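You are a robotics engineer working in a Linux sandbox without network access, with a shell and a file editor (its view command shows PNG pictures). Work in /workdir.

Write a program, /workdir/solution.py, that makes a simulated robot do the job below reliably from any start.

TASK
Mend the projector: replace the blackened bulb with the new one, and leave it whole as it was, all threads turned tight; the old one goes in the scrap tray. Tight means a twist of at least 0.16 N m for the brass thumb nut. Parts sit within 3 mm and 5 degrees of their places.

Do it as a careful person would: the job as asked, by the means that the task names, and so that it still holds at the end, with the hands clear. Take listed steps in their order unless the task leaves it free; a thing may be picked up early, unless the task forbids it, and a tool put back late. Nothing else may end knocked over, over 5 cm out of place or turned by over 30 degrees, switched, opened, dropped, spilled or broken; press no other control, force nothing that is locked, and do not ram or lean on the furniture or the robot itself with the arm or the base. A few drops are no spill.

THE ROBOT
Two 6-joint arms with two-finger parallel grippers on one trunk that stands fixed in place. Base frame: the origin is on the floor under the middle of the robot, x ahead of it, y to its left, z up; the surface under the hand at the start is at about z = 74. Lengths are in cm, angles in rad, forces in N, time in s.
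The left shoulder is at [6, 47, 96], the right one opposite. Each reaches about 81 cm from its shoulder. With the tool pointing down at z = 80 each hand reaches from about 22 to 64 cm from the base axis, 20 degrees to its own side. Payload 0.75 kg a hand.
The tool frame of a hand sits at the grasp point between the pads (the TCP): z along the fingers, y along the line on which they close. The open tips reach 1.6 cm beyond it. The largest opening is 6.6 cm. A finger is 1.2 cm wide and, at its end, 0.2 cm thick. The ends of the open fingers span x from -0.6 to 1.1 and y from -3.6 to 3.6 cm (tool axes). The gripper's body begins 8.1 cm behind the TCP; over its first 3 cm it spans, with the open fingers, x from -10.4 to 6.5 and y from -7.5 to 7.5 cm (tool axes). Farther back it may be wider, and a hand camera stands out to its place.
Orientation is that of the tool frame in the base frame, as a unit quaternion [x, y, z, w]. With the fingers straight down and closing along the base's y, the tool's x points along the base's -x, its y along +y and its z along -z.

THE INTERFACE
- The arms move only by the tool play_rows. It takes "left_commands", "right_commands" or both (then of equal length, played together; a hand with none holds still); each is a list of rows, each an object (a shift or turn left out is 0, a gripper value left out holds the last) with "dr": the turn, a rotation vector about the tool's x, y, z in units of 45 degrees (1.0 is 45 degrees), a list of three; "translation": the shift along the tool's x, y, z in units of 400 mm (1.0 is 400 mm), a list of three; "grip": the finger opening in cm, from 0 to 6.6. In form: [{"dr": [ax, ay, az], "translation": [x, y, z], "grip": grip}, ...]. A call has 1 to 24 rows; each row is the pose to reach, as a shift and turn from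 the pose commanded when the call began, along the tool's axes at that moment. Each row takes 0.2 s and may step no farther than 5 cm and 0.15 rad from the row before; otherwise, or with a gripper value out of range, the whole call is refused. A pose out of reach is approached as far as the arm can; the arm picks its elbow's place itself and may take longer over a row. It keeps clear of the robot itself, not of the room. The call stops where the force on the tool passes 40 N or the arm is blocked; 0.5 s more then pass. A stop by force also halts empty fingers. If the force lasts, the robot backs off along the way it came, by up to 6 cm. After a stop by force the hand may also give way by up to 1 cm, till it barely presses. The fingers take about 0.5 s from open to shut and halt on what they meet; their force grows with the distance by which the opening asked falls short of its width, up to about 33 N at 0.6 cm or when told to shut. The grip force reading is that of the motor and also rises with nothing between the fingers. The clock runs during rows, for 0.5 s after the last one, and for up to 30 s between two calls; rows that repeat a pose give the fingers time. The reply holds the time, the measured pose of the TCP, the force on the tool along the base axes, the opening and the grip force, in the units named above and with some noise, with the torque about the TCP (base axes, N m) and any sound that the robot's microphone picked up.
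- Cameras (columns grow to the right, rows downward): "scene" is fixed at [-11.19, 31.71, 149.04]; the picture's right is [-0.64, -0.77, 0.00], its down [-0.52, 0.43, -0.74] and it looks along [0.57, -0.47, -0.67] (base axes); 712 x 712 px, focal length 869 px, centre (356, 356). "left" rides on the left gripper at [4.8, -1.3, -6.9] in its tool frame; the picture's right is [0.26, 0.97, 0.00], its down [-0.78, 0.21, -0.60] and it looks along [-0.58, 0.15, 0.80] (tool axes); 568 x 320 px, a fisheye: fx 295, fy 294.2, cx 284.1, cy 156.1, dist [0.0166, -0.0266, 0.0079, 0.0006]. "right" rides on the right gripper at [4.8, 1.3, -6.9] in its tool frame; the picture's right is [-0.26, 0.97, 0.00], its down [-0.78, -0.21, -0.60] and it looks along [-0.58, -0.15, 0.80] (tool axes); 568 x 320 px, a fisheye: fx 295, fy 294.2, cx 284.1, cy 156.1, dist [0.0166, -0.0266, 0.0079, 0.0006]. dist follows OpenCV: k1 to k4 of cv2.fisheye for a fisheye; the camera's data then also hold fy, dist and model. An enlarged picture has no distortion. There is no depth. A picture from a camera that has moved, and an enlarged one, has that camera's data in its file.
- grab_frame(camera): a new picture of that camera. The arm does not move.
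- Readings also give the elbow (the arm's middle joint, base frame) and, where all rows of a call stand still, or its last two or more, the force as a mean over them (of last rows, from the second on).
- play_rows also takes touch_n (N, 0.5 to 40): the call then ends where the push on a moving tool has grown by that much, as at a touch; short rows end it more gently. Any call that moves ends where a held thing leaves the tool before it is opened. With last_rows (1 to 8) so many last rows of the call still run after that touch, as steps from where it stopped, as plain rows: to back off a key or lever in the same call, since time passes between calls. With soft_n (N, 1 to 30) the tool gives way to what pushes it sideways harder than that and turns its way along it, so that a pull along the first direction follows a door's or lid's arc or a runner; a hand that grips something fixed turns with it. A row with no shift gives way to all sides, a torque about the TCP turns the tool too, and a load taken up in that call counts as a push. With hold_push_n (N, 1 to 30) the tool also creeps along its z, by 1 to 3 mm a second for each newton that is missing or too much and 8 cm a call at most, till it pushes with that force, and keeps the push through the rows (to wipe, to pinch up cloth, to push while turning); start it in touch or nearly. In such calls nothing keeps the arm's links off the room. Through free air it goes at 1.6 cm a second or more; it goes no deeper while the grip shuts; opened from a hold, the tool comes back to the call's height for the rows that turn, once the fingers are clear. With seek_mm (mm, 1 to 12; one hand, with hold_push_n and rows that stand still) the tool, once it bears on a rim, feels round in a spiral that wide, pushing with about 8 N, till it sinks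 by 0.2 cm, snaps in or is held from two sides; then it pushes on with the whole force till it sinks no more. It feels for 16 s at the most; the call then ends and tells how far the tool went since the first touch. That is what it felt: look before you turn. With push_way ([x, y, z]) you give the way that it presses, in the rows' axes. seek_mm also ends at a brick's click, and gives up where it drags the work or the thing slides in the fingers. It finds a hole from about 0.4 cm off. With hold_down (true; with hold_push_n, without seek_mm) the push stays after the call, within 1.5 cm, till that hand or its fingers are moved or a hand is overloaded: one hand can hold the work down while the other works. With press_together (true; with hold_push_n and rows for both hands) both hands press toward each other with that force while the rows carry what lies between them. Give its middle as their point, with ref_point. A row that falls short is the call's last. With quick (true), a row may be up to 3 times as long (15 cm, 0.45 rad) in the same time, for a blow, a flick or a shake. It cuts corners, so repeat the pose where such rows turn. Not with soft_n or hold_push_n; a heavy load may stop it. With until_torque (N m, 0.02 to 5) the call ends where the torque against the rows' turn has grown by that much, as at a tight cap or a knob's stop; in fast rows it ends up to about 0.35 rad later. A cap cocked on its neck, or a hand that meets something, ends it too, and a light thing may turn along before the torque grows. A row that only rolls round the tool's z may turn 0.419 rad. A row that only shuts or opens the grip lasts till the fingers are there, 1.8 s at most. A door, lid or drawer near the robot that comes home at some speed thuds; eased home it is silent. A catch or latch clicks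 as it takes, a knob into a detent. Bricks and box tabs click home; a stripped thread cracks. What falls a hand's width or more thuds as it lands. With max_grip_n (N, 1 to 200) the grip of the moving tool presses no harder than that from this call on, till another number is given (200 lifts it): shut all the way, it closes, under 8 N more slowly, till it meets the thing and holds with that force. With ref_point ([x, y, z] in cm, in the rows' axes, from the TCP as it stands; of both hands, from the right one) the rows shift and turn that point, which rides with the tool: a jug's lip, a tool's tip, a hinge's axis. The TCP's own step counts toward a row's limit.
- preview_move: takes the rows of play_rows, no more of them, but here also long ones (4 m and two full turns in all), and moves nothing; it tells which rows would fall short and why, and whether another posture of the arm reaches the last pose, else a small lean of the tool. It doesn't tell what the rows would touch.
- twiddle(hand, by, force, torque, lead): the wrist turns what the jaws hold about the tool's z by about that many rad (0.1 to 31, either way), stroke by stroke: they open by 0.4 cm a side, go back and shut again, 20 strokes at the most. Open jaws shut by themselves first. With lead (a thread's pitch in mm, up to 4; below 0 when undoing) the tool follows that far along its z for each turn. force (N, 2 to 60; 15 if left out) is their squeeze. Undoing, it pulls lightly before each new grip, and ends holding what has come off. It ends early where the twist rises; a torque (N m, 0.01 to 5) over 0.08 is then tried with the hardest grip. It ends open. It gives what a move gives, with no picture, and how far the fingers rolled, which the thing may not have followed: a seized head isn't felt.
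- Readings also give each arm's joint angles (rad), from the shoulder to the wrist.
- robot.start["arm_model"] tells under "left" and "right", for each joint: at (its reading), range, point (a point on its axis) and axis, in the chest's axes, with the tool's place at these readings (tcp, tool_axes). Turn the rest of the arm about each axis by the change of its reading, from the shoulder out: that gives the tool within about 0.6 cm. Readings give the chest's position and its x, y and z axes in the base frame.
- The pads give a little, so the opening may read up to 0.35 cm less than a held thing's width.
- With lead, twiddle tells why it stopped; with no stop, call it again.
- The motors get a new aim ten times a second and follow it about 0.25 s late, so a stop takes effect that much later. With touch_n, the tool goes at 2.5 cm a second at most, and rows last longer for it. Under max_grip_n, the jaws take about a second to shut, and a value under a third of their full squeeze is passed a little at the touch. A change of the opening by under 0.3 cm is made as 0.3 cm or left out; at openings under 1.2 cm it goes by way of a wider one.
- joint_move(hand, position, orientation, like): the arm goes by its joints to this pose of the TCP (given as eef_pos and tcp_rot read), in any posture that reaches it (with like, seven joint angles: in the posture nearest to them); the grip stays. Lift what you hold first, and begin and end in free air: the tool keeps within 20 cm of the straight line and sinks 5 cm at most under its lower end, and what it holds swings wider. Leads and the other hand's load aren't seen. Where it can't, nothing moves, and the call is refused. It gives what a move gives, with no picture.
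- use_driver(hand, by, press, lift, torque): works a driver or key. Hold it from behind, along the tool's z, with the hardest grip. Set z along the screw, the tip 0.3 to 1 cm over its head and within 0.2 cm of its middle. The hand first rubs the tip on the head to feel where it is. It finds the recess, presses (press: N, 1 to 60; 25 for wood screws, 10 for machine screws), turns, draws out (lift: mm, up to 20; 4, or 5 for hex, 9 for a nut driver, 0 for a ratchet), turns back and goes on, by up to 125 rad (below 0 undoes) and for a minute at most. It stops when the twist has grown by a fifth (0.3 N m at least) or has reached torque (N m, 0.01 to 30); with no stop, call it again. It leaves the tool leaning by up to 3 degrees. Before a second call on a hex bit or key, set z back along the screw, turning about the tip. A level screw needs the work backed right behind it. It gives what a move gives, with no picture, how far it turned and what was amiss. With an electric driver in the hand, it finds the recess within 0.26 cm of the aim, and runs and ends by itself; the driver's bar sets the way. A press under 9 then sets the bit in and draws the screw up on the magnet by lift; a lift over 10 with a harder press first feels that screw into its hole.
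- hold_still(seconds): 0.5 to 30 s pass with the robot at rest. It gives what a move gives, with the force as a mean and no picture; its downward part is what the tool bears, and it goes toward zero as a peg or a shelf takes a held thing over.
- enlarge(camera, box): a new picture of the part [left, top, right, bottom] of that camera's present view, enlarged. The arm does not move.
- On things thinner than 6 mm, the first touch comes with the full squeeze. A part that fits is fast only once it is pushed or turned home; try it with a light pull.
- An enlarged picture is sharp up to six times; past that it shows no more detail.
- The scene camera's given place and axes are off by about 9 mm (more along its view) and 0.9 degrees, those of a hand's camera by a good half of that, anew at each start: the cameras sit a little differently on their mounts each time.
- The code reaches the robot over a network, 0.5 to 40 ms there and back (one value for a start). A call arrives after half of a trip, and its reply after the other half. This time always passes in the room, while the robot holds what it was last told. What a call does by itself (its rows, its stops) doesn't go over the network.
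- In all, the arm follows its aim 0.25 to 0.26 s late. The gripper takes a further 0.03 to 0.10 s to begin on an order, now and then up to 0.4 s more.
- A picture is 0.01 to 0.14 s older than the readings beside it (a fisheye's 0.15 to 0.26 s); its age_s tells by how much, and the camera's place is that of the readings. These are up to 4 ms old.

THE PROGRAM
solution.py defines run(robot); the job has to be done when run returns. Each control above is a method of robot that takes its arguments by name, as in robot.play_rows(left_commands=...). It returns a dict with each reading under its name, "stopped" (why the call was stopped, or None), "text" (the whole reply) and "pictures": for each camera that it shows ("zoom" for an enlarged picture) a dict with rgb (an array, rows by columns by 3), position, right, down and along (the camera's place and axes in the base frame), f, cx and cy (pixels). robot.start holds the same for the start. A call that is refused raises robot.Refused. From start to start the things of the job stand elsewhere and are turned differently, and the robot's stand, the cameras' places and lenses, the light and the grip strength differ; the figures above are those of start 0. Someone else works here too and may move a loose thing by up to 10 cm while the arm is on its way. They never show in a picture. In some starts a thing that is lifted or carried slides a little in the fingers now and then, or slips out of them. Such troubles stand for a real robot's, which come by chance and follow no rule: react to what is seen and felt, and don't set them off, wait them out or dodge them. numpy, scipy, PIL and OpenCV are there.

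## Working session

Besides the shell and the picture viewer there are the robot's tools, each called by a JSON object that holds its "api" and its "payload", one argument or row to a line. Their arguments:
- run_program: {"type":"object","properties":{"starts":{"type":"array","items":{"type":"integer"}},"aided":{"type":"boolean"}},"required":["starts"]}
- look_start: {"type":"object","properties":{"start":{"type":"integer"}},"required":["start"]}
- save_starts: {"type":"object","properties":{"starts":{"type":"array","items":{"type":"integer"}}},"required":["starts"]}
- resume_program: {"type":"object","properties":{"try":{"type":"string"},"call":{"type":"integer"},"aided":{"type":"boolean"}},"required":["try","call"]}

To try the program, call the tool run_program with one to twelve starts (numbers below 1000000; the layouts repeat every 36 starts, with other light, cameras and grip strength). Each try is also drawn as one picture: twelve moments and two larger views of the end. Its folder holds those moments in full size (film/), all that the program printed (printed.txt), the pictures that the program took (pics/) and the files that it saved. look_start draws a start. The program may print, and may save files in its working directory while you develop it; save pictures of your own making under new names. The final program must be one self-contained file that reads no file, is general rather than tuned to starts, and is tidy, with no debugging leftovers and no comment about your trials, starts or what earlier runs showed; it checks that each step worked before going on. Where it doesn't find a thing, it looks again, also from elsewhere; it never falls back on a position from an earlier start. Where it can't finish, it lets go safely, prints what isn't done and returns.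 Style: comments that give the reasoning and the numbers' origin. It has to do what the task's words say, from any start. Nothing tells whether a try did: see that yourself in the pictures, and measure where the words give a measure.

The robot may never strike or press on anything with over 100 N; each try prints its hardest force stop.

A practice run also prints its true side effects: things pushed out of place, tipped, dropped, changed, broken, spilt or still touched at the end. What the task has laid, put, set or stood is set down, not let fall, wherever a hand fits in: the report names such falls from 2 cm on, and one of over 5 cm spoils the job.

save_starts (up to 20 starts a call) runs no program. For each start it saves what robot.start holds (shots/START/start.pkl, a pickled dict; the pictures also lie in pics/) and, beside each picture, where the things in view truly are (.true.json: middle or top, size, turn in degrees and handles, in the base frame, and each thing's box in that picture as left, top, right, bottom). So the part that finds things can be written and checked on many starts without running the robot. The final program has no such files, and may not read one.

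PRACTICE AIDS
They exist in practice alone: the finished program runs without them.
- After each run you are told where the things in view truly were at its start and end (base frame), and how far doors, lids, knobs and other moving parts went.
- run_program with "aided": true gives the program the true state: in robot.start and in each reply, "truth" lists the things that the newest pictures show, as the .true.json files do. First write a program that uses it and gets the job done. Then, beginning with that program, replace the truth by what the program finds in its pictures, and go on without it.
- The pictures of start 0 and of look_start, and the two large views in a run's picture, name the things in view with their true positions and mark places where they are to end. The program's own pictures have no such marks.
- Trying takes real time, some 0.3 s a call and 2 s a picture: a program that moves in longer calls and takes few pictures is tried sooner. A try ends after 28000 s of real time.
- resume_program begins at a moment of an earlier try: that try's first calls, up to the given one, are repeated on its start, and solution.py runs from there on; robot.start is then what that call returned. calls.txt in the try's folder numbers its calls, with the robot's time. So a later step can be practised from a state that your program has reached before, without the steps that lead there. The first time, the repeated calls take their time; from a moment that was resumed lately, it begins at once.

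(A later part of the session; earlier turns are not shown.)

```bash
cd /workdir && cat src/f_job.py src/z_dev.py
```

```text
# ------------------------------------------------------------------ the job

STROKE = 2.85  # the last joint turns the nut between these readings, plus and minus
HARD = 26  # N: a grip that holds against about 22 N along the pads
TIGHT = 0.16  # N m, as the task asks


class Job(Handler):
    """The steps. Each goes on from whatever state it finds, so that it can be called again after trouble."""

    surveyed = snapped = tight = False
    undone = 0.0  # cm that the nut has been turned up the stud

    def recall(self, *things):
        for thing in things:
            if thing.lost:
                self.find(thing)

    def holder(self, thing):
        return thing.parent if thing.parent in self.arms else None

    def seats(self, thing):
        seat = [(0.0, self.projector.T @ thing.seat)]
        return seat if thing is self.cover else spins(seat)

    # The nut.

    def round_nut(self, arm, roll, above=0.0):
        """The most upright pose with the pads round the nut and the last joint at the reading roll; and its lean."""
        # The higher the nut, the deeper it is taken, so that it may slide a little once it is carried.
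        point = apply(self.nut.T, (0, 0, 0.7 - 0.4 * self.undone + above))
        home = heading(arm.shoulder - point)
        for lean in np.arange(0, 30, 0.5) * DEG:
            frame = pose(tipped(home, lean), point)
            q = arm.posture(frame @ pads_at((0, 0, 0), home + np.pi, CENTRED))
            if q is not None:
                return frame @ pads_at((0, 0, 0), home + np.pi - arm.clockwise * (roll - q[5]), CENTRED), lean
        return None, np.inf

    def come_to_nut(self, way):
        """Brings the fingers of the better placed arm round the nut, ready to turn it (way 1 tightens)."""
        self.recall(self.projector)
        arm = min(self.arms, key=lambda arm: self.round_nut(arm, 0)[1] + (1.5 * DEG if arm.side == "right" else 0))
        roll = -way * arm.clockwise * STROKE
        self.rest(self.other(arm))
        self.travel(arm, self.round_nut(arm, roll, 1 + HOVER)[0])
        if not self.sight(self.look(arm, OPEN), self.nut, 2.0):
            self.projector.lost = True
            raise Trouble("the projector is not where it was")
        arm.grip(GRASPS["nut"][0].opening)
        arm.move(self.round_nut(arm, roll, 1.5)[0])
        self.sight(self.look(arm), self.nut, 0.4)
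        arm.settle(self.round_nut(arm, roll, 1.5)[0], across=0.1)
        if arm.advance(self.round_nut(arm, roll)[0], 0.5) > 0.45:
            raise Trouble("the fingers met something short of the nut")
        return arm

    def grip_nut(self, arm, squeeze):
        """Centres the pads on the nut, so that they do not shove the projector, and shuts them."""
        if not self.sight(self.look(arm), self.nut, 0.5):
            self.projector.lost = True
            raise Trouble("the nut is not where it was")
        arm.settle(self.round_nut(arm, arm.q[5])[0], across=0.1)
        self.pinch(arm, self.nut, GRASPS["nut"][0], squeeze)

    def turn_nut(self, arm, angle):
        """Turns the gripped nut by an angle (above 0 tightens), and reckons how far that moved it along the stud."""
        before = arm.q[5]
        middle = apply(inv(arm.T) @ self.nut.T, (0, 0, 0.7)) * [1, 0, 1]
        arm.spin(before + angle * arm.clockwise, middle)
        undone = np.clip(self.undone - 0.1 * (arm.q[5] - before) * arm.clockwise / (2 * np.pi), 0, THREAD)
        self.nut.local[2, 3] += undone - self.undone
        self.undone = undone

    def wind_back(self, arm, way):
        arm.grip(GRASPS["nut"][0].opening)
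        arm.roll(-way * arm.clockwise * STROKE)

    def comes_off(self, arm):
        """Pulls at the nut, and tells whether it rose. 0.85 cm make about 8 N: too little to lift the projector."""
        arm.grip(0, HARD)
        start = arm.T
        arm.move(shift(0, 0, 0.85) @ start, 2.0, False)
        rise = arm.T[2, 3] - start[2, 3]
        if rise < 0.5 or arm.force[2] < -6:
            arm.move(start, 2.0, False)
            return False
        self.nut.local[2, 3] += rise
        return True

    def unscrew(self):
        nut = self.nut
        arm = self.come_to_nut(-1)
        for _ in range(12):
            # Only breaking it loose takes a hard grip; a light one drags the projector less.
            self.grip_nut(arm, HARD if self.undone < 0.1 else nut.squeeze)
            # A nut that is off its thread can jam on the stud, so near the end it is tried every third of a stroke.
            near = self.undone > THREAD - 0.12
            for reading in np.linspace(STROKE, -STROKE, 4 if near else 2)[1:]:
                self.turn_nut(arm, reading - arm.q[5] * arm.clockwise)
                if self.undone > THREAD - 0.03 and self.comes_off(arm):
                    return self.lift(arm, nut)
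            self.wind_back(arm, -1)
        raise Trouble("the nut does not come off")

    def twist(self, arm):
        """The torque against tightening in N m, less the 0.04 that the last joint takes when it runs free."""
        return -arm.torque @ arm.chain(arm.q)[0][:3, 2] - 0.04

    def wrench(self, arm):
        """Turns the nut on in small steps with the hardest grip, till the twist is well over TIGHT or
        the pads slip. Gives the twist, as a mean since one reading is off by about 0.03 N m."""
        arm.grip(0, 200)
        twists = []
        for step in range(20):
            arm.roll(arm.aim[5] + 0.025 * arm.clockwise)
            twists.append(self.twist(arm))
            twist = np.mean(twists[-4:])
            if (step > 2 and twist > 1.5 * TIGHT) or (step > 4 and twist < 0.3 * TIGHT):
                break
        arm.roll(arm.q[5])
        return twist

    def tighten(self):
        arm = self.come_to_nut(1)
        for _ in range(12):
            # The strokes are made with so light a grip that the pads slip once the nut is down.
            self.grip_nut(arm, 9)
            if self.undone < 0.02:
                self.tight = self.wrench(arm) > TIGHT
                if self.tight:
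                    return self.let_go(arm, GRASPS["nut"][0])
                arm.grip(0, 9)
            self.turn_nut(arm, min(STROKE - arm.q[5] * arm.clockwise, self.undone * 20 * np.pi + 1.5))
            self.wind_back(arm, 1)
        raise Trouble("the nut does not get tight")

    def takes_thread(self, arm):
        """Gives the held nut a part of a turn and a pull. It is too near to tell by its height whether it is
        on the stud or only on the stud's tip, from where it would fall."""
        nut, held = self.nut, self.nut.local
        nut.set(self.projector.T @ nut.seat @ shift(0, 0, THREAD), self.projector)
        self.undone = THREAD
        self.turn_nut(arm, np.clip(STROKE - arm.q[5] * arm.clockwise, 0.1, 1.6))
        if self.comes_off(arm):
            nut.parent, nut.local = arm, held
        return nut.parent is self.projector

    # Cover, glass and nut, off and on.

    def park(self, thing, wish):
        self.recall(self.projector)
        spots = self.spots(thing, wish)
        goals = spots[:150] if thing is self.cover else spins(spots, 30)
        if not self.holder(thing):
            self.take(self.plan(thing, GRASPS[thing.name], goals), thing)
        arm = self.holder(thing)
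        self.set_down(arm, self.carry(arm, goals, HOVER))
        self.recall(thing)

    def put_back(self, thing, leeway):
        projector = self.projector
        self.recall(projector, thing)
        if not self.holder(thing):
            plan = self.plan(thing, GRASPS[thing.name], self.seats(thing), thing.lift)
            if plan.arm:
                # The load will hide the seat, so the empty hand looks at it first, from where it will let go.
                _, goal = self.cheapest(plan.arm, thing, self.seats(thing), plan.grasp, thing.lift)
                self.rest(self.other(plan.arm))
                self.travel(plan.arm, shift(0, 0, 6.5) @ goal @ plan.grasp.T)
                self.sight_projector(plan.arm)
            self.take(plan, thing)
        arm = self.holder(thing)
        self.insert(arm, inv(projector.T) @ self.carry(arm, self.seats(thing), thing.lift), leeway)
        thing.set(projector.T @ thing.seat, projector)
        self.let_go(arm, thing.grasp)

    def start_nut(self):
        nut, projector = self.nut, self.projector
        self.recall(projector, nut)
        if not self.holder(nut):
            self.take(self.plan(nut, GRASPS["nut"], self.seats(nut), nut.lift), nut)
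        arm = self.holder(nut)
        # The last joint must be left room to start the nut on its thread.
        postures = [(T, arm.posture(T @ inv(nut.local))) for _, T in self.seats(nut)]
        goals = [(3.0 * (q[5] * arm.clockwise > STROKE - 1.6), T) for T, q in postures if q is not None]
        goal = inv(projector.T) @ self.carry(arm, goals, nut.lift)
        self.sight_projector(arm)
        self.insert(arm, goal, 0.8, self.takes_thread)
        self.let_go(arm, nut.grasp)

    def sight_projector(self, arm):
        if not self.sight(self.look(arm, OPEN), self.projector, 1.5):
            self.projector.lost = True
            raise Trouble("the projector is not where it was")

    # The bulbs.

    def hold_down(self, arm):
        """Presses the lamp plate beside the stud with shut fingers. Unheld, the projector lifts at 11 N."""
        home, solids, options = heading(arm.shoulder - self.projector.T[:3, 3]), self.obstacles(), []
        for x, lean, swing, yaw in itertools.product((-1.5, 1.5), (35, 43, 50, 57), (-30, -15, 0, 15, 30), range(0, 360, 30)):
            T = pose(tipped(home + swing * DEG, lean * DEG) @ tool_down(yaw * DEG), apply(self.projector.T, (x, -0.75, 0))) @ shift(*-PAD)
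            T = shift(0, 0, self.projector.T[2, 3] + 0.6 - apply(T, finger_pair(0))[:, 2].min()) @ T
            # The other hand will need the room over the bulb.
            room = np.hypot(*(apply(T, BODY) - self.old.T[:3, 3])[:, :2].T).min()
            if room > 7:
                options.append((self.strain(arm, T, 0, solids, 14) + 25 / room, T))
        cost, T = min(options, key=lambda option: option[0], default=(np.inf, None))
        if cost == np.inf:
            raise Trouble(f"the {arm.side} hand cannot hold the projector down")
        local = inv(self.projector.T) @ T
        self.rest(self.other(arm))
        self.travel(arm, T @ shift(0, 0, -6))
        self.sight(self.look(arm, OPEN), self.projector, 1.5)
        arm.grip(0, 5)
        arm.move(shift(0, 0, 0.6) @ self.projector.T @ local, 4.0)
        arm.settle(shift(0, 0, 0.6) @ self.projector.T @ local, across=0.12)
        if arm.advance(shift(0, 0, -1.5) @ self.projector.T @ local) < 0.2:
            raise Trouble("the fingers did not meet the lamp plate")
        self.pressing = arm
        arm.push(-14)

    def stop_pressing(self):
        arm, self.pressing = self.pressing, None
        if arm:
            arm.push(0)
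            arm.move(shift(0, 0, 1) @ arm.T, 2.0, False)
            arm.move(arm.T @ shift(0, 0, -5), 5.0, False)

    def pull_old(self):
        bulb, grasps = self.old, GRASPS["standing bulb"]
        self.recall(self.projector, self.tray)
        goals = spins(self.sloping(self.tray_places()), 20)
        puller = self.plan(bulb, grasps, goals).arm or self.plan(bulb, grasps).arm or self.arms[0]
        self.hold_down(self.other(puller))
        plan = self.plan(bulb, grasps, goals)
        self.approach(plan if plan.arm else self.plan(bulb, grasps), bulb)
        self.pinch(puller, bulb, grasps[0], 28)
        start, seated, self.link.heard = puller.T, inv(puller.T) @ bulb.T, ""
        for force in range(8, 37, 4):
            puller.push(force)
            if "pop" in self.link.heard or puller.T[2, 3] - start[2, 3] > 1.6:
                break
        else:
            puller.push(0)
            raise Trouble("the old bulb does not come out")
        bulb.parent, bulb.local = puller, pinched(seated)
        puller.move(shift(0, 0, max(bulb.lift, puller.T[2, 3] - start[2, 3])) @ start, 4.0, False)
        self.stop_pressing()
        self.check_load(puller)

    def relay(self, bulb, grasps, goals, lift):
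        """Lays a bulb where a hand can take it on to the goals."""
        stations = self.way_stations(bulb, grasps, goals, lift)
        if not self.holder(bulb):
            plan = self.plan(bulb, GRASPS["lying bulb"], spins(stations))
            # The leaflet mostly stands well behind its bound, and it is light.
            if plan.arm is None:
                self.leaflet_x += 3
                plan = self.plan(bulb, GRASPS["lying bulb"], spins(stations))
            self.take(plan, bulb)
        arm = self.holder(bulb)
        self.set_down(arm, self.carry(arm, spins(stations) + spins(self.sloping(stations), 20), HOVER))
        self.recall(bulb)

    def scrap_old(self):
        bulb, tray = self.old, self.tray
        self.recall(tray, bulb)
        for _ in range(3):
            if not self.holder(bulb):
                if self.in_tray(bulb.T):
                    return
                plan = self.plan(bulb, GRASPS["lying bulb"], spins(self.tray_places()))
                self.take(plan, bulb)
            arm = self.holder(bulb)
            goals = spins(self.tray_places()) + spins(self.sloping(self.tray_places()))
            if self.cheapest(arm, bulb, goals, bulb.grasp._replace(T=inv(bulb.local)), HOVER)[1] is None:
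                self.relay(bulb, GRASPS["lying bulb"], spins(self.tray_places()), HOVER)
                continue
            goal = inv(tray.T) @ self.carry(arm, goals, HOVER + 1.5)
            if not self.sight(self.look(arm), tray, 0.6):
                self.find(tray)
                goals = spins(self.tray_places()) + spins(self.sloping(self.tray_places()))
                goal = inv(tray.T) @ self.carry(arm, goals, HOVER + 1.5)
            self.set_down(arm, tray.T @ goal)
            self.find(tray)
            self.find(bulb)
        if not self.in_tray(bulb.T):
            raise Trouble("the old bulb is not in the tray")

    def stand_new(self):
        bulb, grasps, projector = self.new, GRASPS["bulb to stand"], self.projector
        self.recall(projector, bulb)
        if not self.holder(bulb):
            plan = self.plan(bulb, grasps, self.seats(bulb), bulb.lift)
            # At this cost the fingers would pass within about 2 mm of something.
            if plan.cost > 6:
                self.relay(bulb, grasps, self.seats(bulb), bulb.lift)
                plan = self.plan(bulb, grasps, self.seats(bulb), bulb.lift)
            self.take(plan, bulb)
        arm = self.holder(bulb)
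        goal = inv(projector.T) @ self.carry(arm, self.seats(bulb), bulb.lift)
        self.sight_projector(arm)
        self.insert(arm, goal, 0.9)
        bulb.set(projector.T @ bulb.seat, projector)
        self.let_go(arm, bulb.grasp)

    def press_new(self):
        bulb = self.new
        self.recall(self.projector)
        plan = self.plan(bulb, GRASPS["standing bulb"])
        self.approach(plan, bulb)
        self.pinch(plan.arm, bulb, plan.grasp, 28)
        for force in range(8, 33, 4):
            plan.arm.push(-force)
            self.snapped = "snap" in self.link.heard
            if self.snapped:
                break
        plan.arm.push(0)
        self.let_go(plan.arm, plan.grasp)
        if not self.snapped:
            raise Trouble("the new bulb did not snap home")

    # The whole.

    def recover(self):
        """After trouble: notes what has slipped out, opens the empty hands a little and backs off."""
        self.pressing = None
        for arm in self.arms:
            arm.play([arm.q + arm.band.mean(0)])
            if self.load(arm) and not self.holds(arm):
                self.lose(self.load(arm))
            if self.load(arm) is None and arm.width < OPEN - 0.3:
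                arm.grip(min(arm.width + 1.2, OPEN))
        for arm in self.arms:
            ways = [way for way in self.ways_out(arm, arm.q, self.scene(arm)) if len(way) == 4]
            if ways and arm.T[2, 3] < 95:
                arm.follow(ways[0 if self.load(arm) else -1], False)

    def to_do(self):
        """The steps that are left as things stand, each with its name."""
        projector, nut, cover, glass, old, new = self.projector, self.nut, self.cover, self.glass, self.old, self.new
        unmended = not self.snapped
        scrapped = old.parent is None and not old.lost and self.in_tray(old.T)
        # The parts are set down at the board's far end, out of the way of bulbs and tray.
        steps = [(not self.surveyed, "find the projector", self.survey),
                 (self.tray.local is None or new.local is None, "find the tray and the new bulb", lambda: self.recall(self.tray, new)),
                 (unmended and nut.parent is projector, "unscrew the nut", self.unscrew),
                 (unmended and nut.parent, "set the nut aside", lambda: self.park(nut, (-6, 36))),
                 (unmended and cover.parent, "set the cover aside", lambda: self.park(cover, (6, 30))),
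                 (unmended and glass.parent, "set the heat glass aside", lambda: self.park(glass, (-6, 29))),
                 (old.parent is projector, "pull the old bulb", self.pull_old),
                 (not scrapped, "lay the old bulb in the tray", self.scrap_old),
                 (new.parent is not projector, "stand the new bulb in the socket", self.stand_new),
                 (unmended, "press the new bulb home", self.press_new),
                 (unmended or glass.parent is not projector, "put the heat glass back", lambda: self.put_back(glass, 0.2)),
                 (unmended or cover.parent is not projector, "put the cover back", lambda: self.put_back(cover, 0.35)),
                 (unmended or nut.parent is not projector, "put the nut on the stud", self.start_nut),
                 (not self.tight, "turn the nut tight", self.tighten)]
        return [(name, step) for due, name, step in steps if due]


# ---- development only
import pickle, time as _time, copyreg, traceback
np.set_printoptions(precision=2, suppress=True, linewidth=200)
LOG = []; OFFSET = [0]; JOB = [None]; TRUTH = {}
def say(*a):
    with open('trace.txt', 'a') as f: print(f'[{len(LOG) + OFFSET[0]} {JOB[0].link.reading["time_s"] if JOB[0] and JOB[0].link.reading else 0:.0f}s]', *a, file=f)
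_call = Link.call
def _logged(self, name, **kw):
    r = _call(self, name, **kw)
    d = dict(r); d['pictures'] = {c: {k: v for k, v in p.items() if k != 'rgb'} for c, p in r.get('pictures', {}).items()}
    d['est'] = {a.side: dict(T=a.T, q=a.q.copy(), mount=a.mount.copy(), width=a.width, aim=a.aim.copy()) for a in self.arms}
    d['extra'] = []
    if d['pictures']: d['things'] = [(t.name, None if t.local is None else t.T, getattr(t.parent, 'name', None) or getattr(t.parent, 'side', None)) for t in JOB[0].things]
    LOG.append((name, kw, d))
    for t in r.get('truth') or []:
        if 'centre' in t: TRUTH[t['name']] = (t, len(LOG))
    if r.get('stopped'): say('STOP', name, r['stopped'])
    for l in r['text'].splitlines():
        if l.startswith('heard'): say(l)
    return r
Link.call = _logged
NAMES = {'projector': ('projector', (0, 9.8, 2.6)), 'cover': ('louvred cover', (0, 2.8, -4.9)), 'nut': ('brass thumb nut', (0, 0, .75)), 'heat glass': ('green heat glass', (0, 0, -4.3)),
         'old bulb': ('blackened bulb', (0, 0, 0)), 'new bulb': ('new bulb', (0, 0, 0)), 'tray': ('scrap tray', (0, 0, 1.1))}
def vs_truth(th, T=None):
    n, c = NAMES[th.name]; T = th.T if T is None else T
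    if n not in TRUTH or TRUTH[n][1] < len(LOG) or not hasattr(JOB[0], 'origin'): return ''
    t = TRUTH[n][0]; p = np.array(t['centre']) - JOB[0].origin
    return f"TRUE {p} y{t['yaw']:.0f} t{t['tilt']} err {apply(T, c) - p}"
def brief(T): return f"{T[:3, 3]} rot {rotvec(T[:3, :3]) / DEG}"
def wrap(cls, name, after):
    f = getattr(cls, name)
    def g(self, *a, **k):
        t = _time.process_time(); r = f(self, *a, **k); after(self, r, _time.process_time() - t, *a, **k); return r
    setattr(cls, name, g)
def _note(th, fit, tag):
    for e in LOG[::-1]:
        if e[2]['pictures']: e[2]['extra'].append((th.name, fit.T, fit.good, fit.shown, fit.score, tag)); break
def _match(self, fit, dt, th, view, start, half, sigma):
    _note(th, fit, 'match'); say(' match', th.name, 'OK' if fit.sure else 'NO', fit.good, fit.shown, f'{fit.score:.2f}', 'd', between(start, fit.T)[3:], between(start, fit.T)[:3] / DEG, vs_truth(th, fit.T))
wrap(Room, 'match', _match)
_fit = Room.fit; LAST = [None]
def _fit2(self, th, *a, **k):
    fit = _fit(self, th, *a, **k); LAST[0] = max([fit] + ([LAST[0]] if LAST[0] else []), key=lambda f: f.good); return fit
Room.fit = _fit2
_sl = Room.sight_load
def _sight_load(self, view, arm):
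    th = self.load(arm); before = th.local; LAST[0] = None; r = _sl(self, view, arm); fit = LAST[0]; _note(th, fit, 'load'); d = between(before, th.local)
    say(' load', th.name, 'OK' if r else 'NO', fit.good, fit.shown, f'{fit.score:.2f}', 'd', d[3:], d[:3] / DEG, 'w', arm.width, vs_truth(th)); return r
Room.sight_load = _sight_load
wrap(Room, 'sight', lambda s, r, dt, view, th, half: th.parent and say(' seated', th.name, th.local[:3, 3] - th.seat[:3, 3], vs_truth(th)))
wrap(Room, 'search', lambda s, r, dt, view, th, c: say('search', th.name, r, c, f'{dt:.1f}s', brief(th.T) if r else ''))
wrap(Room, 'place_camera', lambda s, r, dt, view, half: say('camera', f'{dt:.1f}s', r and (r.good, r.shown, between(view.T, r.T)[3:], between(view.T, r.T)[:3] / DEG)))
wrap(Room, 'calibrate', lambda s, r, dt, arm, half: say('calibrated', arm.side, r, arm.faults / DEG, arm.base[:3, 3], 'resid', [np.linalg.norm(between(f.T, arm.true(q) @ arm.mount)[3:]).round(2).item() for q, f, _ in arm.sightings]))
wrap(Arm, 'measure_mount', lambda s, r, dt: say('mount', s.side, r, s.mount[:3, 3]))
wrap(Room, 'travel', lambda s, r, dt, arm, T: say('travel', arm.side, T[:3, 3], 'q', arm.q, 'err', between(T, arm.T)[3:], f'{dt:.1f}s'))
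wrap(Arm, 'advance', lambda s, r, dt, T, step=0.3: say(' advance', s.side, T[:3, 3], f'short {r:.2f}', 'F', s.force, 'err', between(T, s.T)[3:]))
wrap(Arm, 'push', lambda s, r, dt, force, **k: say(' push', s.side, force, 'at', s.T[:3, 3], 'F', s.force, 'w', s.width))
wrap(Arm, 'spin', lambda s, r, dt, reading, *a, **k: say(' spun', s.side, f'{s.q[5]:.3f} lag {s.aim[5] - s.q[5]:.3f} twist {JOB[0].twist(s):.3f}', 'F', s.force, 'w', s.width, 'pad', apply(inv(JOB[0].nut.T) @ s.T, PAD), vs_truth(JOB[0].nut)[:34]))
wrap(Handler, 'pinch', lambda s, r, dt, arm, th, g, sq: say('pinch', th.name, arm.width, 'pad in thing', apply(inv(th.T) @ arm.T, PAD)))
wrap(Handler, 'plan', lambda s, r, dt, th, *a: say('plan', th.name, f'{r.cost:.1f} {dt:.1f}s', r.arm and (r.arm.side, f'lean {angle_between(r.grasp.T[:3, 2], -EZ) / DEG:.0f}', apply(r.grasp.T, PAD))))
wrap(Job, 'comes_off', lambda s, r, dt, arm: say(' pull', r, [round(float(e[2]['est'][arm.side]['T'][2, 3]), 2) for e in LOG[-3:]], vs_truth(s.nut)))
wrap(Job, 'wrench', lambda s, r, dt, arm: say(' wrench', f'{r:.3f}', [int(1000 * e[2][arm.side + '_wrist_torque'][2]) for e in LOG[-21:] if e[0] == 'play_rows'], 'grip', LOG[-1][2][arm.side + '_finger_force'], vs_truth(s.nut)[:30], TRUTH.get('projector', [{}])[0].get('yaw')))
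_cl = Handler.check_load
def _check_load(self, arm):
    r = _cl(self, arm); th = self.load(arm); d = between(self.projector.T @ th.seat, th.T)[3:]
    if np.hypot(*d[:2]) < 1 and d[2] < 1.75: say('  height', th.name, f'{d[2]:.2f}', vs_truth(th)[:24])
    return r
Handler.check_load = _check_load
def dump(): pickle.dump(LOG, open('log.pkl', 'wb'))
def save_state(name, obj):
    link = obj.link
    robot, reading, link.robot, link.reading = link.robot, link.reading, None, None
    import io, zlib
    class P(pickle.Pickler):
        def reducer_override(self, o):
            if isinstance(o, (Grasp, Plan)): return (type(o), tuple(o))
            if isinstance(o, Thing): return (copyreg._reconstructor, (type(o), object, None), {k: v for k, v in o.__dict__.items() if k in ('name', 'parent', 'local', 'grasp', 'lost')})
            if globals().get(type(o).__name__) is type(o) and not isinstance(o, type): return (copyreg._reconstructor, (type(o), object, None), o.__dict__)
            return NotImplemented
        def persistent_id(self, o):
            if isinstance(o, type) and globals().get(o.__name__) is o: return o.__name__
            if isinstance(o, np.ndarray) and o.size > 50000: return (o.shape, o.dtype.str)
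    f = io.BytesIO(); P(f).dump(obj); open(f'{name}_{len(LOG) + OFFSET[0]}.state', 'wb').write(zlib.compress(f.getvalue()))
    link.robot, link.reading = robot, reading
def load_state(robot, blob, n):
    import io, zlib, base64
    class U(pickle.Unpickler):
        def persistent_load(self, p): return globals()[p] if isinstance(p, str) else np.zeros(p[0], p[1])
    job = U(io.BytesIO(zlib.decompress(base64.b64decode(blob)))).load()
    for t, fresh in zip(job.things, make_things()):
        for k, v in fresh.__dict__.items(): t.__dict__.setdefault(k, v)
    job.link.robot = robot; job.link.reading = robot.start; OFFSET[0] = n
    return job
def run(robot):
    job = JOB[0] = load_state(robot, BLOB, NCALL) if 'BLOB' in globals() else Job(robot)
    for t in robot.start.get('truth') or []:
        if 'nut' in t['name'] and 'centre' in t and not hasattr(job, 'origin'): job.origin = np.array(t['centre']) * [1, 1, 0]
    if 'FIX' in globals(): exec(FIX)
    ORDER = ['find the p', 'find the t', 'unscrew', 'set the nut', 'set the cover', 'set the heat', 'pull', 'lay', 'stand', 'press', 'put the heat', 'put the cover', 'put the nut', 'turn']
    tries = {}
    try:
        while job.to_do():
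            name, step = job.to_do()[0]; i = [name.startswith(o) for o in ORDER].index(True)
            tries[i] = tries.get(i, 0) + 1
            if tries[i] == 1: save_state(f's{i}', job)
            if i >= globals().get('UNTIL', 99) or tries[i] > globals().get('ATTEMPTS', 3): return print('gave up at', name)
            say('=====', i, name); dump()
            try: step()
            except Trouble as e:
                say('TROUBLE', e); print('trouble', name, e); job.recover()
        save_state('s14', job)
        for arm in job.arms: job.rest(arm)
        print('done')
    except Exception: say(traceback.format_exc()); raise
    finally: dump()
```

```bash
cd /workdir && ls runs | tail -15; cat dev/t.sh; cat dev/o2.py; grep -h wrench runs/020_*/trace.txt | cut -c1-220; for r in runs/020_*; do echo "== $r: $(tail -1 $r/trace.txt | cut -c1-20) $(grep -c TROUBLE $r/trace.txt)"; grep TROUBLE $r/trace.txt | cut -c1-120; done
```

```text
018_start4
018_start7
019_start3
020_start37
020_start38
020_start40
020_start41
020_start42
020_start43
020_start44
020_start45
020_start46
020_start47
020_start54
020_start61
#!/bin/bash
# t.sh RUN FROM TO [EXCLUDE] : trace lines by call number
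awk -v a=$2 -v b=$3 '{n=substr($1,2)+0; if (n>=a && n<=b) print}' /workdir/runs/$1/trace.txt | grep -Ev "${4:-seated}" | sed -E 's/  +/ /g; s/\[ /[/g; s/ \]/]/g; s/^\[([0-9]+) [0-9]+s\]/\1/; s/TRUE //; s/([^0-9])0\.([0-9])/\1.\2/g; s/ d \[[^]]*\] \[[^]]*\]//' | cut -c1-${W:-150}
# o2.py COLS SCALE run:calls -> overlay of all logged fits of a picture
exec(open('/workdir/dev/o.py').read().split("if __name__")[0])
cols,s=int(sys.argv[1]),float(sys.argv[2]); ims=[]
for a in sys.argv[3:]:
    run,calls=a.split(':')
    for v,room,N in load(run,[int(c) for c in calls.split(',')]):
        im=cv2.resize(bright(v),None,fx=s,fy=s,interpolation=cv2.INTER_CUBIC); tag=f'{run[4:]} {v.call}'
        for n,T,good,shown,score,_ in v.extra:
            E=moved(T,room.visible(N[n],T,v.T[:3,3])); tag+=f' {n} {good}/{shown} {score:.2f}'
            if len(E):
                m,nn,ok,seen=find_edges(v,E,v.T,2); r=np.abs(((v.project(E[:,:3])-m)*nn).sum(1)); g=ok&(r<1.2)
                draw(im,v,E[g,:3],(0,255,0),s,1); draw(im,v,E[seen&~g,:3],(255,0,255),s,1)
        ims.append(label(im,tag))
sheet(ims,cols)
[667 1238s]  wrench 0.255 [80, -10, 20, -10, -80, -40, 140, 120, 70, 40, 160, 210, 240, 160, 220, 240, 270, 310, 310, 10] grip 31.0 TRUE [-1.1  0.  89.9] y-69 t0  -93.0
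[633 1173s]  wrench 0.270 [20, 80, 20, -20, -10, 0, -20, -40, -20, 120, 100, 190, 190, 220, 220, 280, 290, 310, 350, 30] grip 32.6 TRUE [-0.4 -0.1 89.9] y-3 t0 e -91.0
[648 1190s]  wrench 0.258 [-40, 20, 10, 20, 30, 0, 30, 20, 120, 150, 190, 170, 250, 260, 240, 290, 260, 330, 320, 10] grip 31.3 TRUE [-1.4 -0.2 89.9] y-53 t0  -94.0
[668 1211s]  wrench 0.259 [-20, 0, 0, -10, 220, 200, 230, 150, 190, 100, 170, 120, 80, 180, 200, 240, 260, 290, 340, 330, 0] grip 28.4 TRUE [-1.   0.  89.9] y-161 t0 -93.0
[655 1199s]  wrench 0.255 [0, 0, 10, -20, 140, 130, 120, 120, 100, 90, 110, 120, 190, 230, 210, 230, 280, 290, 310, 310, -30] grip 26.8 TRUE [-1.3 -0.1 89.9] y17 t0 e -94.0
[740 1376s]  wrench 0.241 [180, 230, 210, 190, 150, 130, 130, 110, 140, 170, 200, 230, 230, 270, 290, 280, 260, 290, 260, 320, 0] grip 26.3 TRUE [-0.9 -0.1 89.9] y-71 t0  -93.0
[682 1244s]  wrench -0.004 [10, 0, 30, 40, -10, -20, -10, -30, 10, 10, 20, 50, 50, 40, 50, 30, 60, -10, 10, 10] grip 31.9 TRUE [-0.4 -0.2 89.9] y78 t0 e -91.0
[709 1283s]  wrench 0.251 [-20, 10, -60, 20, -80, -70, 150, 220, 230, 220, 180, 170, 170, 220, 200, 230, 270, 300, 290, 330, 30] grip 30.6 TRUE [-0.4 -0.2 89.9] y60 t0 e -91.0
== runs/020_start37: [671 1249s] travel l 1
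[273 561s] TROUBLE the old bulb is not where it was
== runs/020_start38: [637 1185s] travel l 0
== runs/020_start40: [172 365s] TROUBLE s 3
[61 132s] TROUBLE the fingers met something short of the nut
[147 319s] TROUBLE stopped in row 10 (left hand): the held thing left the tool
[172 365s] TROUBLE stopped in row 13 (left hand): the held thing left the tool
== runs/020_start41: [843 1551s] TROUBLE  3
[782 1406s] TROUBLE the fingers shut to 0.0 cm on the nut
[814 1482s] TROUBLE the nut is nowhere to be seen
[843 1551s] TROUBLE the nut is nowhere to be seen
== runs/020_start42: [652 1202s] travel r 0
== runs/020_start43: [707 1231s] TROUBLE  4
[268 550s] TROUBLE something is under the old bulb
[703 1226s] TROUBLE the cover does not go into its seat
[705 1228s] TROUBLE the left arm has no free way to [-0.3  2.3 99.1]
[707 1231s] TROUBLE the left arm has no free way to [-0.3  2.3 99.1]
== runs/020_start44: [224 443s] TROUBLE t 3
[218 433s] TROUBLE the left hand cannot hold the projector down
[221 438s] TROUBLE the left hand cannot hold the projector down
[224 443s] TROUBLE the left hand cannot hold the projector down
== runs/020_start45: [672 1221s] travel l 2
[376 711s] TROUBLE stopped in row 8 (left hand): the held thing left the tool
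[461 836s] TROUBLE stopped in row 8 (left hand): the held thing left the tool
== runs/020_start46: [659 1209s] travel l 1
[297 588s] TROUBLE the new bulb is not where it was
== runs/020_start47: [744 1386s] travel l 1
[171 375s] TROUBLE stopped in row 9 (left hand): the held thing left the tool
== runs/020_start54: [645 1297s] TROUBLE  4
[71 150s] TROUBLE the fingers met something short of the nut
[557 1004s] TROUBLE the projector is not where it was
[602 1153s] TROUBLE the projector is nowhere to be seen
[645 1297s] TROUBLE the projector is nowhere to be seen
== runs/020_start61: [713 1293s] travel l 0
```

```bash
cd /workdir && grep -n "=====" runs/020_start54/trace.txt | tail -8; awk '/===== 11/{f=1} f' runs/020_start54/trace.txt | cut -c1-200 | head -40
```

```text
132:[252 486s] ===== 6 pull the old bulb
152:[290 559s] ===== 7 lay the old bulb in the tray
192:[354 683s] ===== 8 stand the new bulb in the socket
233:[466 860s] ===== 9 press the new bulb home
246:[491 898s] ===== 10 put the heat glass back
262:[554 1000s] ===== 11 put the cover back
267:[560 1008s] ===== 11 put the cover back
402:[605 1160s] ===== 11 put the cover back
[554 1000s] ===== 11 put the cover back
[554 1000s] plan cover 2.9 0.0s ('left', 'lean 13', array([ 0. ,  2.8, -3. ]))
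[555 1002s] travel left [-0.28  2.67 94.34] q [ 0.55  0.71  0.88  0.26  1.42 -1.07] err [-0.    0.    0.21] 0.1s
[557 1004s]  match projector NO 41 86 0.93 d [ 0.06 -0.07  0.03] [-0.08 -0.08  1.21] TRUE [-0.2  9.7 82.6] y-91 t0 err [ 0.06 -0.02  0.01]
[557 1004s] TROUBLE the projector is not where it was
[560 1008s] ===== 11 put the cover back
[561 1013s] travel left [-24.61  37.53 105.92] q [-0.08 -0.49  2.02  0.07  1.6  -0.09] err [-0.1  -0.11  0.43] 0.1s
[563 1020s] travel right [-7.75 -9.23 93.37] q [0.89 0.67 1.05 0.03 1.01 0.01] err [-0.1   0.08 -0.44] 0.1s
[564 1020s]  match projector NO 57 195 0.15 d [0.02 0.95 0.03] [-0.11 -0.08  1.89] TRUE [-0.2  9.7 82.6] y-91 t0 err [  0.9  -14.29   0.05]
[564 1020s]  match projector NO 68 215 0.21 d [-0.24  1.04 -0.02] [-0.01  0.01 -0.63] TRUE [-0.2  9.7 82.6] y-91 t0 err [-3.83 -5.96 -0.03]
[564 1020s]  match projector NO 82 212 0.09 d [-0.04 -0.77  0.06] [-0.22 -0.06 -0.99] TRUE [-0.2  9.7 82.6] y-91 t0 err [  0.08 -18.23   0.1 ]
[564 1020s]  match projector NO 84 216 0.09 d [-0.14 -0.65  0.07] [-0.13 -0.07  6.41] TRUE [-0.2  9.7 82.6] y-91 t0 err [  0.77 -18.21   0.1 ]
[564 1020s]  match projector NO 91 204 0.31 d [ 0.03 -0.65  0.05] [0.06 0.13 0.51] TRUE [-0.2  9.7 82.6] y-91 t0 err [-3.76 -3.64  0.06]
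[564 1020s]  match projector NO 79 222 0.15 d [-1.13  0.01 -0.07] [-0.1  -0.09  6.25] TRUE [-0.2  9.7 82.6] y-91 t0 err [ 9.64 13.78 -0.09]
[564 1020s] search projector False [-0.39 -0.05 75.  ] 2.9s 
[565 1027s] travel right [ -2.13 -10.58  94.26] q [ 0.79  0.69  1.    0.11  0.92 -1.53] err [-0.15  0.2   0.17] 0.1s
[566 1027s]  match projector NO 77 249 0.26 d [-1.16 -0.   -0.03] [ 0.03  0.03 -0.06] TRUE [-0.2  9.7 82.6] y-91 t0 err [ 0.11 13.96 -0.03]
[566 1027s]  match projector NO 68 210 0.23 d [-0.77  0.35 -0.04] [-0.05  0.    5.57] TRUE [-0.2  9.7 82.6] y-91 t0 err [-2.31 13.5  -0.05]
[566 1027s]  match projector NO 67 239 0.23 d [ 0.9   0.05 -0.01] [-0.06  0.   -0.56] TRUE [-0.2  9.7 82.6] y-91 t0 err [ 3.83 13.51 -0.02]
[566 1027s]  match projector NO 58 227 0.24 d [0.12 0.93 0.04] [0.06 0.2  0.37] TRUE [-0.2  9.7 82.6] y-91 t0 err [-0.12 -6.55  0.05]
[566 1027s]  match projector NO 73 213 0.26 d [ 0.46 -0.29 -0.02] [ 0.01  0.09 -6.29] TRUE [-0.2  9.7 82.6] y-91 t0 err [ 0.31  2.41 -0.02]
[566 1027s]  match projector NO 29 216 0.13 d [-0.66  1.17  0.02] [-0.01  0.03 -0.15] TRUE [-0.2  9.7 82.6] y-91 t0 err [-4.84 10.81  0.01]
[566 1027s] search projector False [-0.39 -0.05 75.  ] 3.0s 
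[568 1037s] travel right [-10.28  -4.03  94.26] q [ 0.98  0.69  1.   -0.02  0.92  1.51] err [-0.04  0.07  0.07] 0.1s
[569 1037s]  match projector NO 43 239 0.12 d [-1.01  0.58  0.04] [-0.09  0.04 -0.75] TRUE [-0.2  9.7 82.6] y-91 t0 err [ 18.01 -19.84  -0.97]
[569 1037s]  match projector NO 39 108 0.12 d [-0.38  0.93 -0.02] [ 0.08  0.05 -6.56] TRUE [-0.2  9.7 82.6] y-91 t0 err [-1.2  -5.12 -0.04]
[569 1037s]  match projector NO 49 192 0.08 d [-0.08 -0.89 -0.01] [ 0.04  0.03 -4.48] TRUE [-0.2  9.7 82.6] y-91 t0 err [ 9.02 -9.97 -0.02]
[569 1037s]  match projector NO 44 246 0.14 d [ 0.36 -0.28  0.  ] [-0.04  0.01  0.75] TRUE [-0.2  9.7 82.6] y-91 t0 err [ 21.05 -20.93  -1.  ]
[569 1037s]  match projector NO 39 229 0.04 d [ 0.55 -0.14 -0.02] [ 0.03 -0.02  6.56] TRUE [-0.2  9.7 82.6] y-91 t0 err [ 19.59 -16.23  -1.01]
[569 1037s]  match projector NO 43 140 0.20 d [0.11 0.03 0.01] [0.03 0.01 5.77] TRUE [-0.2  9.7 82.6] y-91 t0 err [14.16  0.22  0.01]
[569 1037s] search projector False [-0.39 -0.05 75.  ] 2.9s 
[571 1047s] travel right [-24.7  -57.91 105.76] q [-0.08 -0.51  2.05  0.07  1.59 -0.08] err [-0.14  0.16 -0.15] 0.1s
[572 1052s] travel left [-12.47  -1.98  97.  ] q [ 0.85  0.57  1.04  0.05  1.53 -0.  ] err [ 0.25 -0.25 -0.06] 0.1s
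[573 1052s]  match projector NO 52 241 0.11 d [1.08 0.29 0.01] [-0.03  0.11  0.83] TRUE [-0.2  9.7 82.6] y-91 t0 err [  1.93 -12.84  -0.  ]
[573 1052s]  match projector NO 83 212 0.08 d [-0.51  0.99  0.04] [-0.03  0.04 -0.1 ] TRUE [-0.2  9.7 82.6] y-91 t0 err [ -4.36 -15.07   0.04]
[573 1052s]  match projector NO 53 177 0.14 d [-0.97  0.22 -0.01] [ 0.03 -0.05 -8.6 ] TRUE [-0.2  9.7 82.6] y-91 t0 err [-10.02  -6.49  -0.01]
[573 1052s]  match projector NO 41 235 0.07 d [-0.13 -0.16 -0.02] [ 0.03 -0.01  7.26] TRUE [-0.2  9.7 82.6] y-91 t0 err [  1.79 -21.56  -0.02]
[573 1052s]  match projector NO 62 208 0.18 d [ 0.67 -0.56  0.08] [0.02 0.06 5.1 ] TRUE [-0.2  9.7 82.6] y-91 t0 err [-0.54 -1.93  0.08]
[573 1052s]  match projector NO 56 237 0.06 d [ 0.23 -0.32  0.01] [ 0.05 -0.01 -0.26] TRUE [-0.2  9.7 82.6] y-91 t0 err [  2.42 -14.77   0.02]
[573 1052s] search projector False [-9. -6. 75.] 2.7s 
```

```bash
cd /workdir && cat dev/o.py; OMP_NUM_THREADS=1 python3 dev/o2.py 2 1.4 020_start54:557,564,566,573
```

```text
# o.py COLS SCALE run:call,call ... -> overlay of the logged best fit (green good, magenta bad)
exec(open('/workdir/dev/v.py').read())
def room_at(v,d):
    room=Room(FakeRobot(0)); N={t.name:t for t in room.things}
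    for a in room.arms:
        e=d['est'][a.side]; a.mount=e['mount']; a.width=e['width']; a.q=e['q']; a.base=np.eye(4); a.base=e['T']@inv(a.T)
    for n,T,p in d['things']:
        t=N[n]
        if T is None: t.local=None; t.parent=None
        else: t.set(T,None if p is None else N.get(p) or room.arms[p=='right'])
    return room,N
def load(run,calls):
    L=pickle.load(open(f'/workdir/runs/{run}/log.pkl','rb'))
    off=int(open(f'/workdir/runs/{run}/trace.txt').readline().split()[0][1:])
    fs={int(f.split('/')[-1].split('_')[0]):f for f in glob.glob(f'/workdir/runs/{run}/pics/*.png')}
    fs=[fs[k] for k in sorted(fs) if k>0]
    cs=[(i+1+off,n,kw,d) for i,(n,kw,d) in enumerate(L) if d['pictures']]
    for f,(i,n,kw,d) in zip(fs[-len(cs):],cs):
        if calls is not None and i not in calls: continue
        p=dict(list(d['pictures'].values())[0]); p['rgb']=np.array(Image.open(f).convert('RGB'))
        v=View(p); v.raw=p["rgb"]; v.cam=kw['camera']; v.call=i; v.extra=d['extra']; v.truth=d.get('truth'); v.run=run; v.d=d
        room,N=room_at(v,d); a=room.arms[v.cam=='right']; v.arm=a
        v.T=a.T@a.mount; v.mask=a.finger_mask()
        yield v,room,N
def show(room,v,th,T,tag,s=1):
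    im=cv2.resize(bright(v),None,fx=s,fy=s,interpolation=cv2.INTER_CUBIC)
    E=moved(T,room.visible(th,T,v.T[:3,3]))
    if len(E):
        m,n,ok,seen=find_edges(v,E,v.T,2); r=np.abs(((v.project(E[:,:3])-m)*n).sum(1)); g=ok&(r<1.2)
        draw(im,v,E[g,:3],(0,255,0),s,1); draw(im,v,E[seen&~g,:3],(255,0,255),s,1)
    return label(im,tag)
def crop(im,v,T,s,w,h):
    u=(v.project(T[:3,3])*s).astype(int); x=int(np.clip(u[0]-w//2,0,im.shape[1]-w)); y=int(np.clip(u[1]-h//2,0,im.shape[0]-h))
    return im[y:y+h,x:x+w].copy()
if __name__=='__main__':
    cols,s=int(sys.argv[1]),float(sys.argv[2]); ims=[]
    for a in sys.argv[3:]:
        run,calls=a.split(':')
        for v,room,N in load(run,[int(c) for c in calls.split(',')]):
            if not v.extra: ims.append(label(bright(v),f'{run} {v.call}')); continue
            n,T,good,shown,score,tag=max(v.extra,key=lambda e:e[2]*e[4]); tag=f'{run[4:]} {v.call} {n} {good}/{shown} {score:.2f}'
            im=show(room,v,N[n],T,tag,s)
            ims.append(im if s==1 else label(crop(im,v,T,s,400,320),tag))
    sheet(ims,cols)
```

View /workdir/pics/a.jpg

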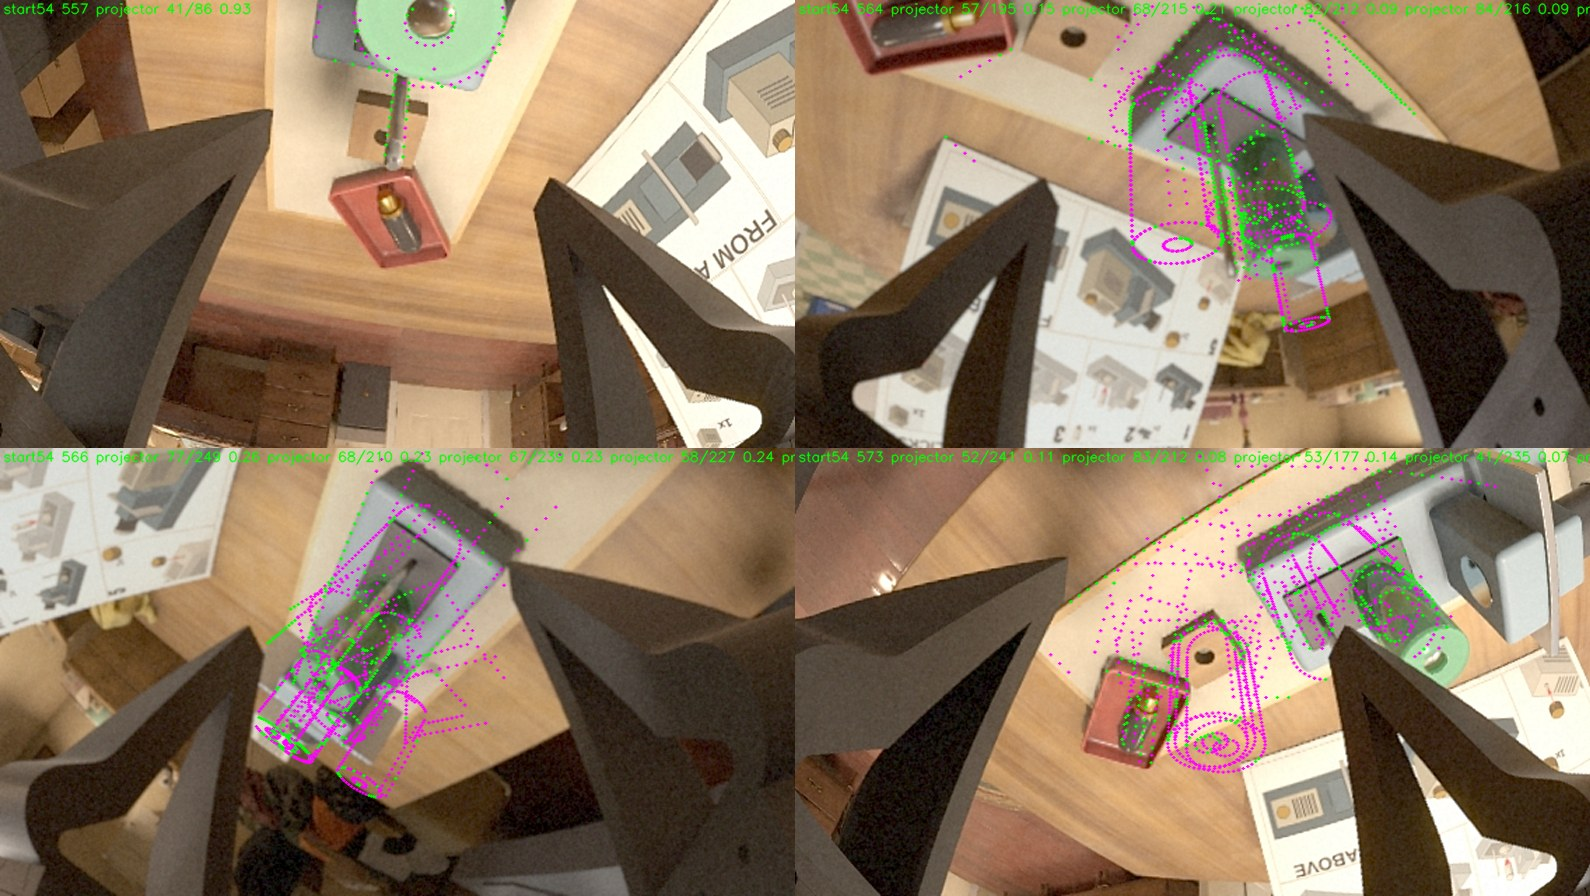

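```bash
cd /workdir && grep -n "=====" runs/020_start43/trace.txt | tail -5 | cut -c1-60; W=170 dev/t.sh 020_start43 520 640 'seated|travel right' | awk '/===== 11/{f=1} f' | head -42
```

```text
221:[395 754s] ===== 9 press the new bulb home
235:[421 796s] ===== 10 put the heat glass back
251:[482 894s] ===== 11 put the cover back
307:[705 1228s] ===== 11 put the cover back
309:[707 1231s] ===== 11 put the cover back
```

```bash
cd /workdir && W=170 dev/t.sh 020_start44 200 224 | tail -14; ls runs/020_start44/*.state; cat dev/p3.py | head -40
```

```text
204 load heat glass OK 99 103 .61 w 4.25 [-.1 4.3 93.3] y-91 t1 err [.1 -.05 -.04]
206 travel left [-6.82 29.79 84.64] q [.62 .07 2.27 0. .81 -1.87] err [-.04 -.14 .24] 1.3s
207 load heat glass OK 100 104 .65 w 4.22 [-6.4 29.9 82.1] y-123 t0 err [-.13 -.03 -.08]
214 advance left [-6.83 29.78 81.36] short .69 F [1.8 .7 7.4] err [.15 .07 .69]
218 match heat glass OK 116 126 .65 [-6.3 30.2 79.3] y-122 t0 err [-.04 -.14 -.17]
218 ===== 6 pull the old bulb
218 plan old bulb 9.3 .9s ('right', 'lean 9', array([-0. , 0. , 1.4]))
218 TROUBLE the left hand cannot hold the projector down
221 ===== 6 pull the old bulb
221 plan old bulb 9.3 .9s ('right', 'lean 9', array([-0. , 0. , 1.4]))
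221 TROUBLE the left hand cannot hold the projector down
224 ===== 6 pull the old bulb
224 plan old bulb 9.3 1.0s ('right', 'lean 9', array([-0. , 0. , 1.4]))
224 TROUBLE the left hand cannot hold the projector down
runs/020_start44/s0_0.state
runs/020_start44/s1_43.state
runs/020_start44/s2_47.state
runs/020_start44/s3_137.state
runs/020_start44/s4_154.state
runs/020_start44/s5_183.state
runs/020_start44/s6_218.state
exec(open('/workdir/dev/v.py').read())
for s in range(36):
    T=truths(s); c=np.array(T['brass thumb nut']['centre'])
    out=[]
    for lim in (0.5,0.6,0.7,0.8):
        job=Job(FakeRobot(s))
        r=[]
        for a in job.arms:
            a.base=shift(-c[0],-c[1]); a.limits[2,0]=lim
            r.append(job.round_nut(a,0)[1]/DEG)
        out.append(np.round(r,1).tolist())
    print(s,c[:2],out)
```

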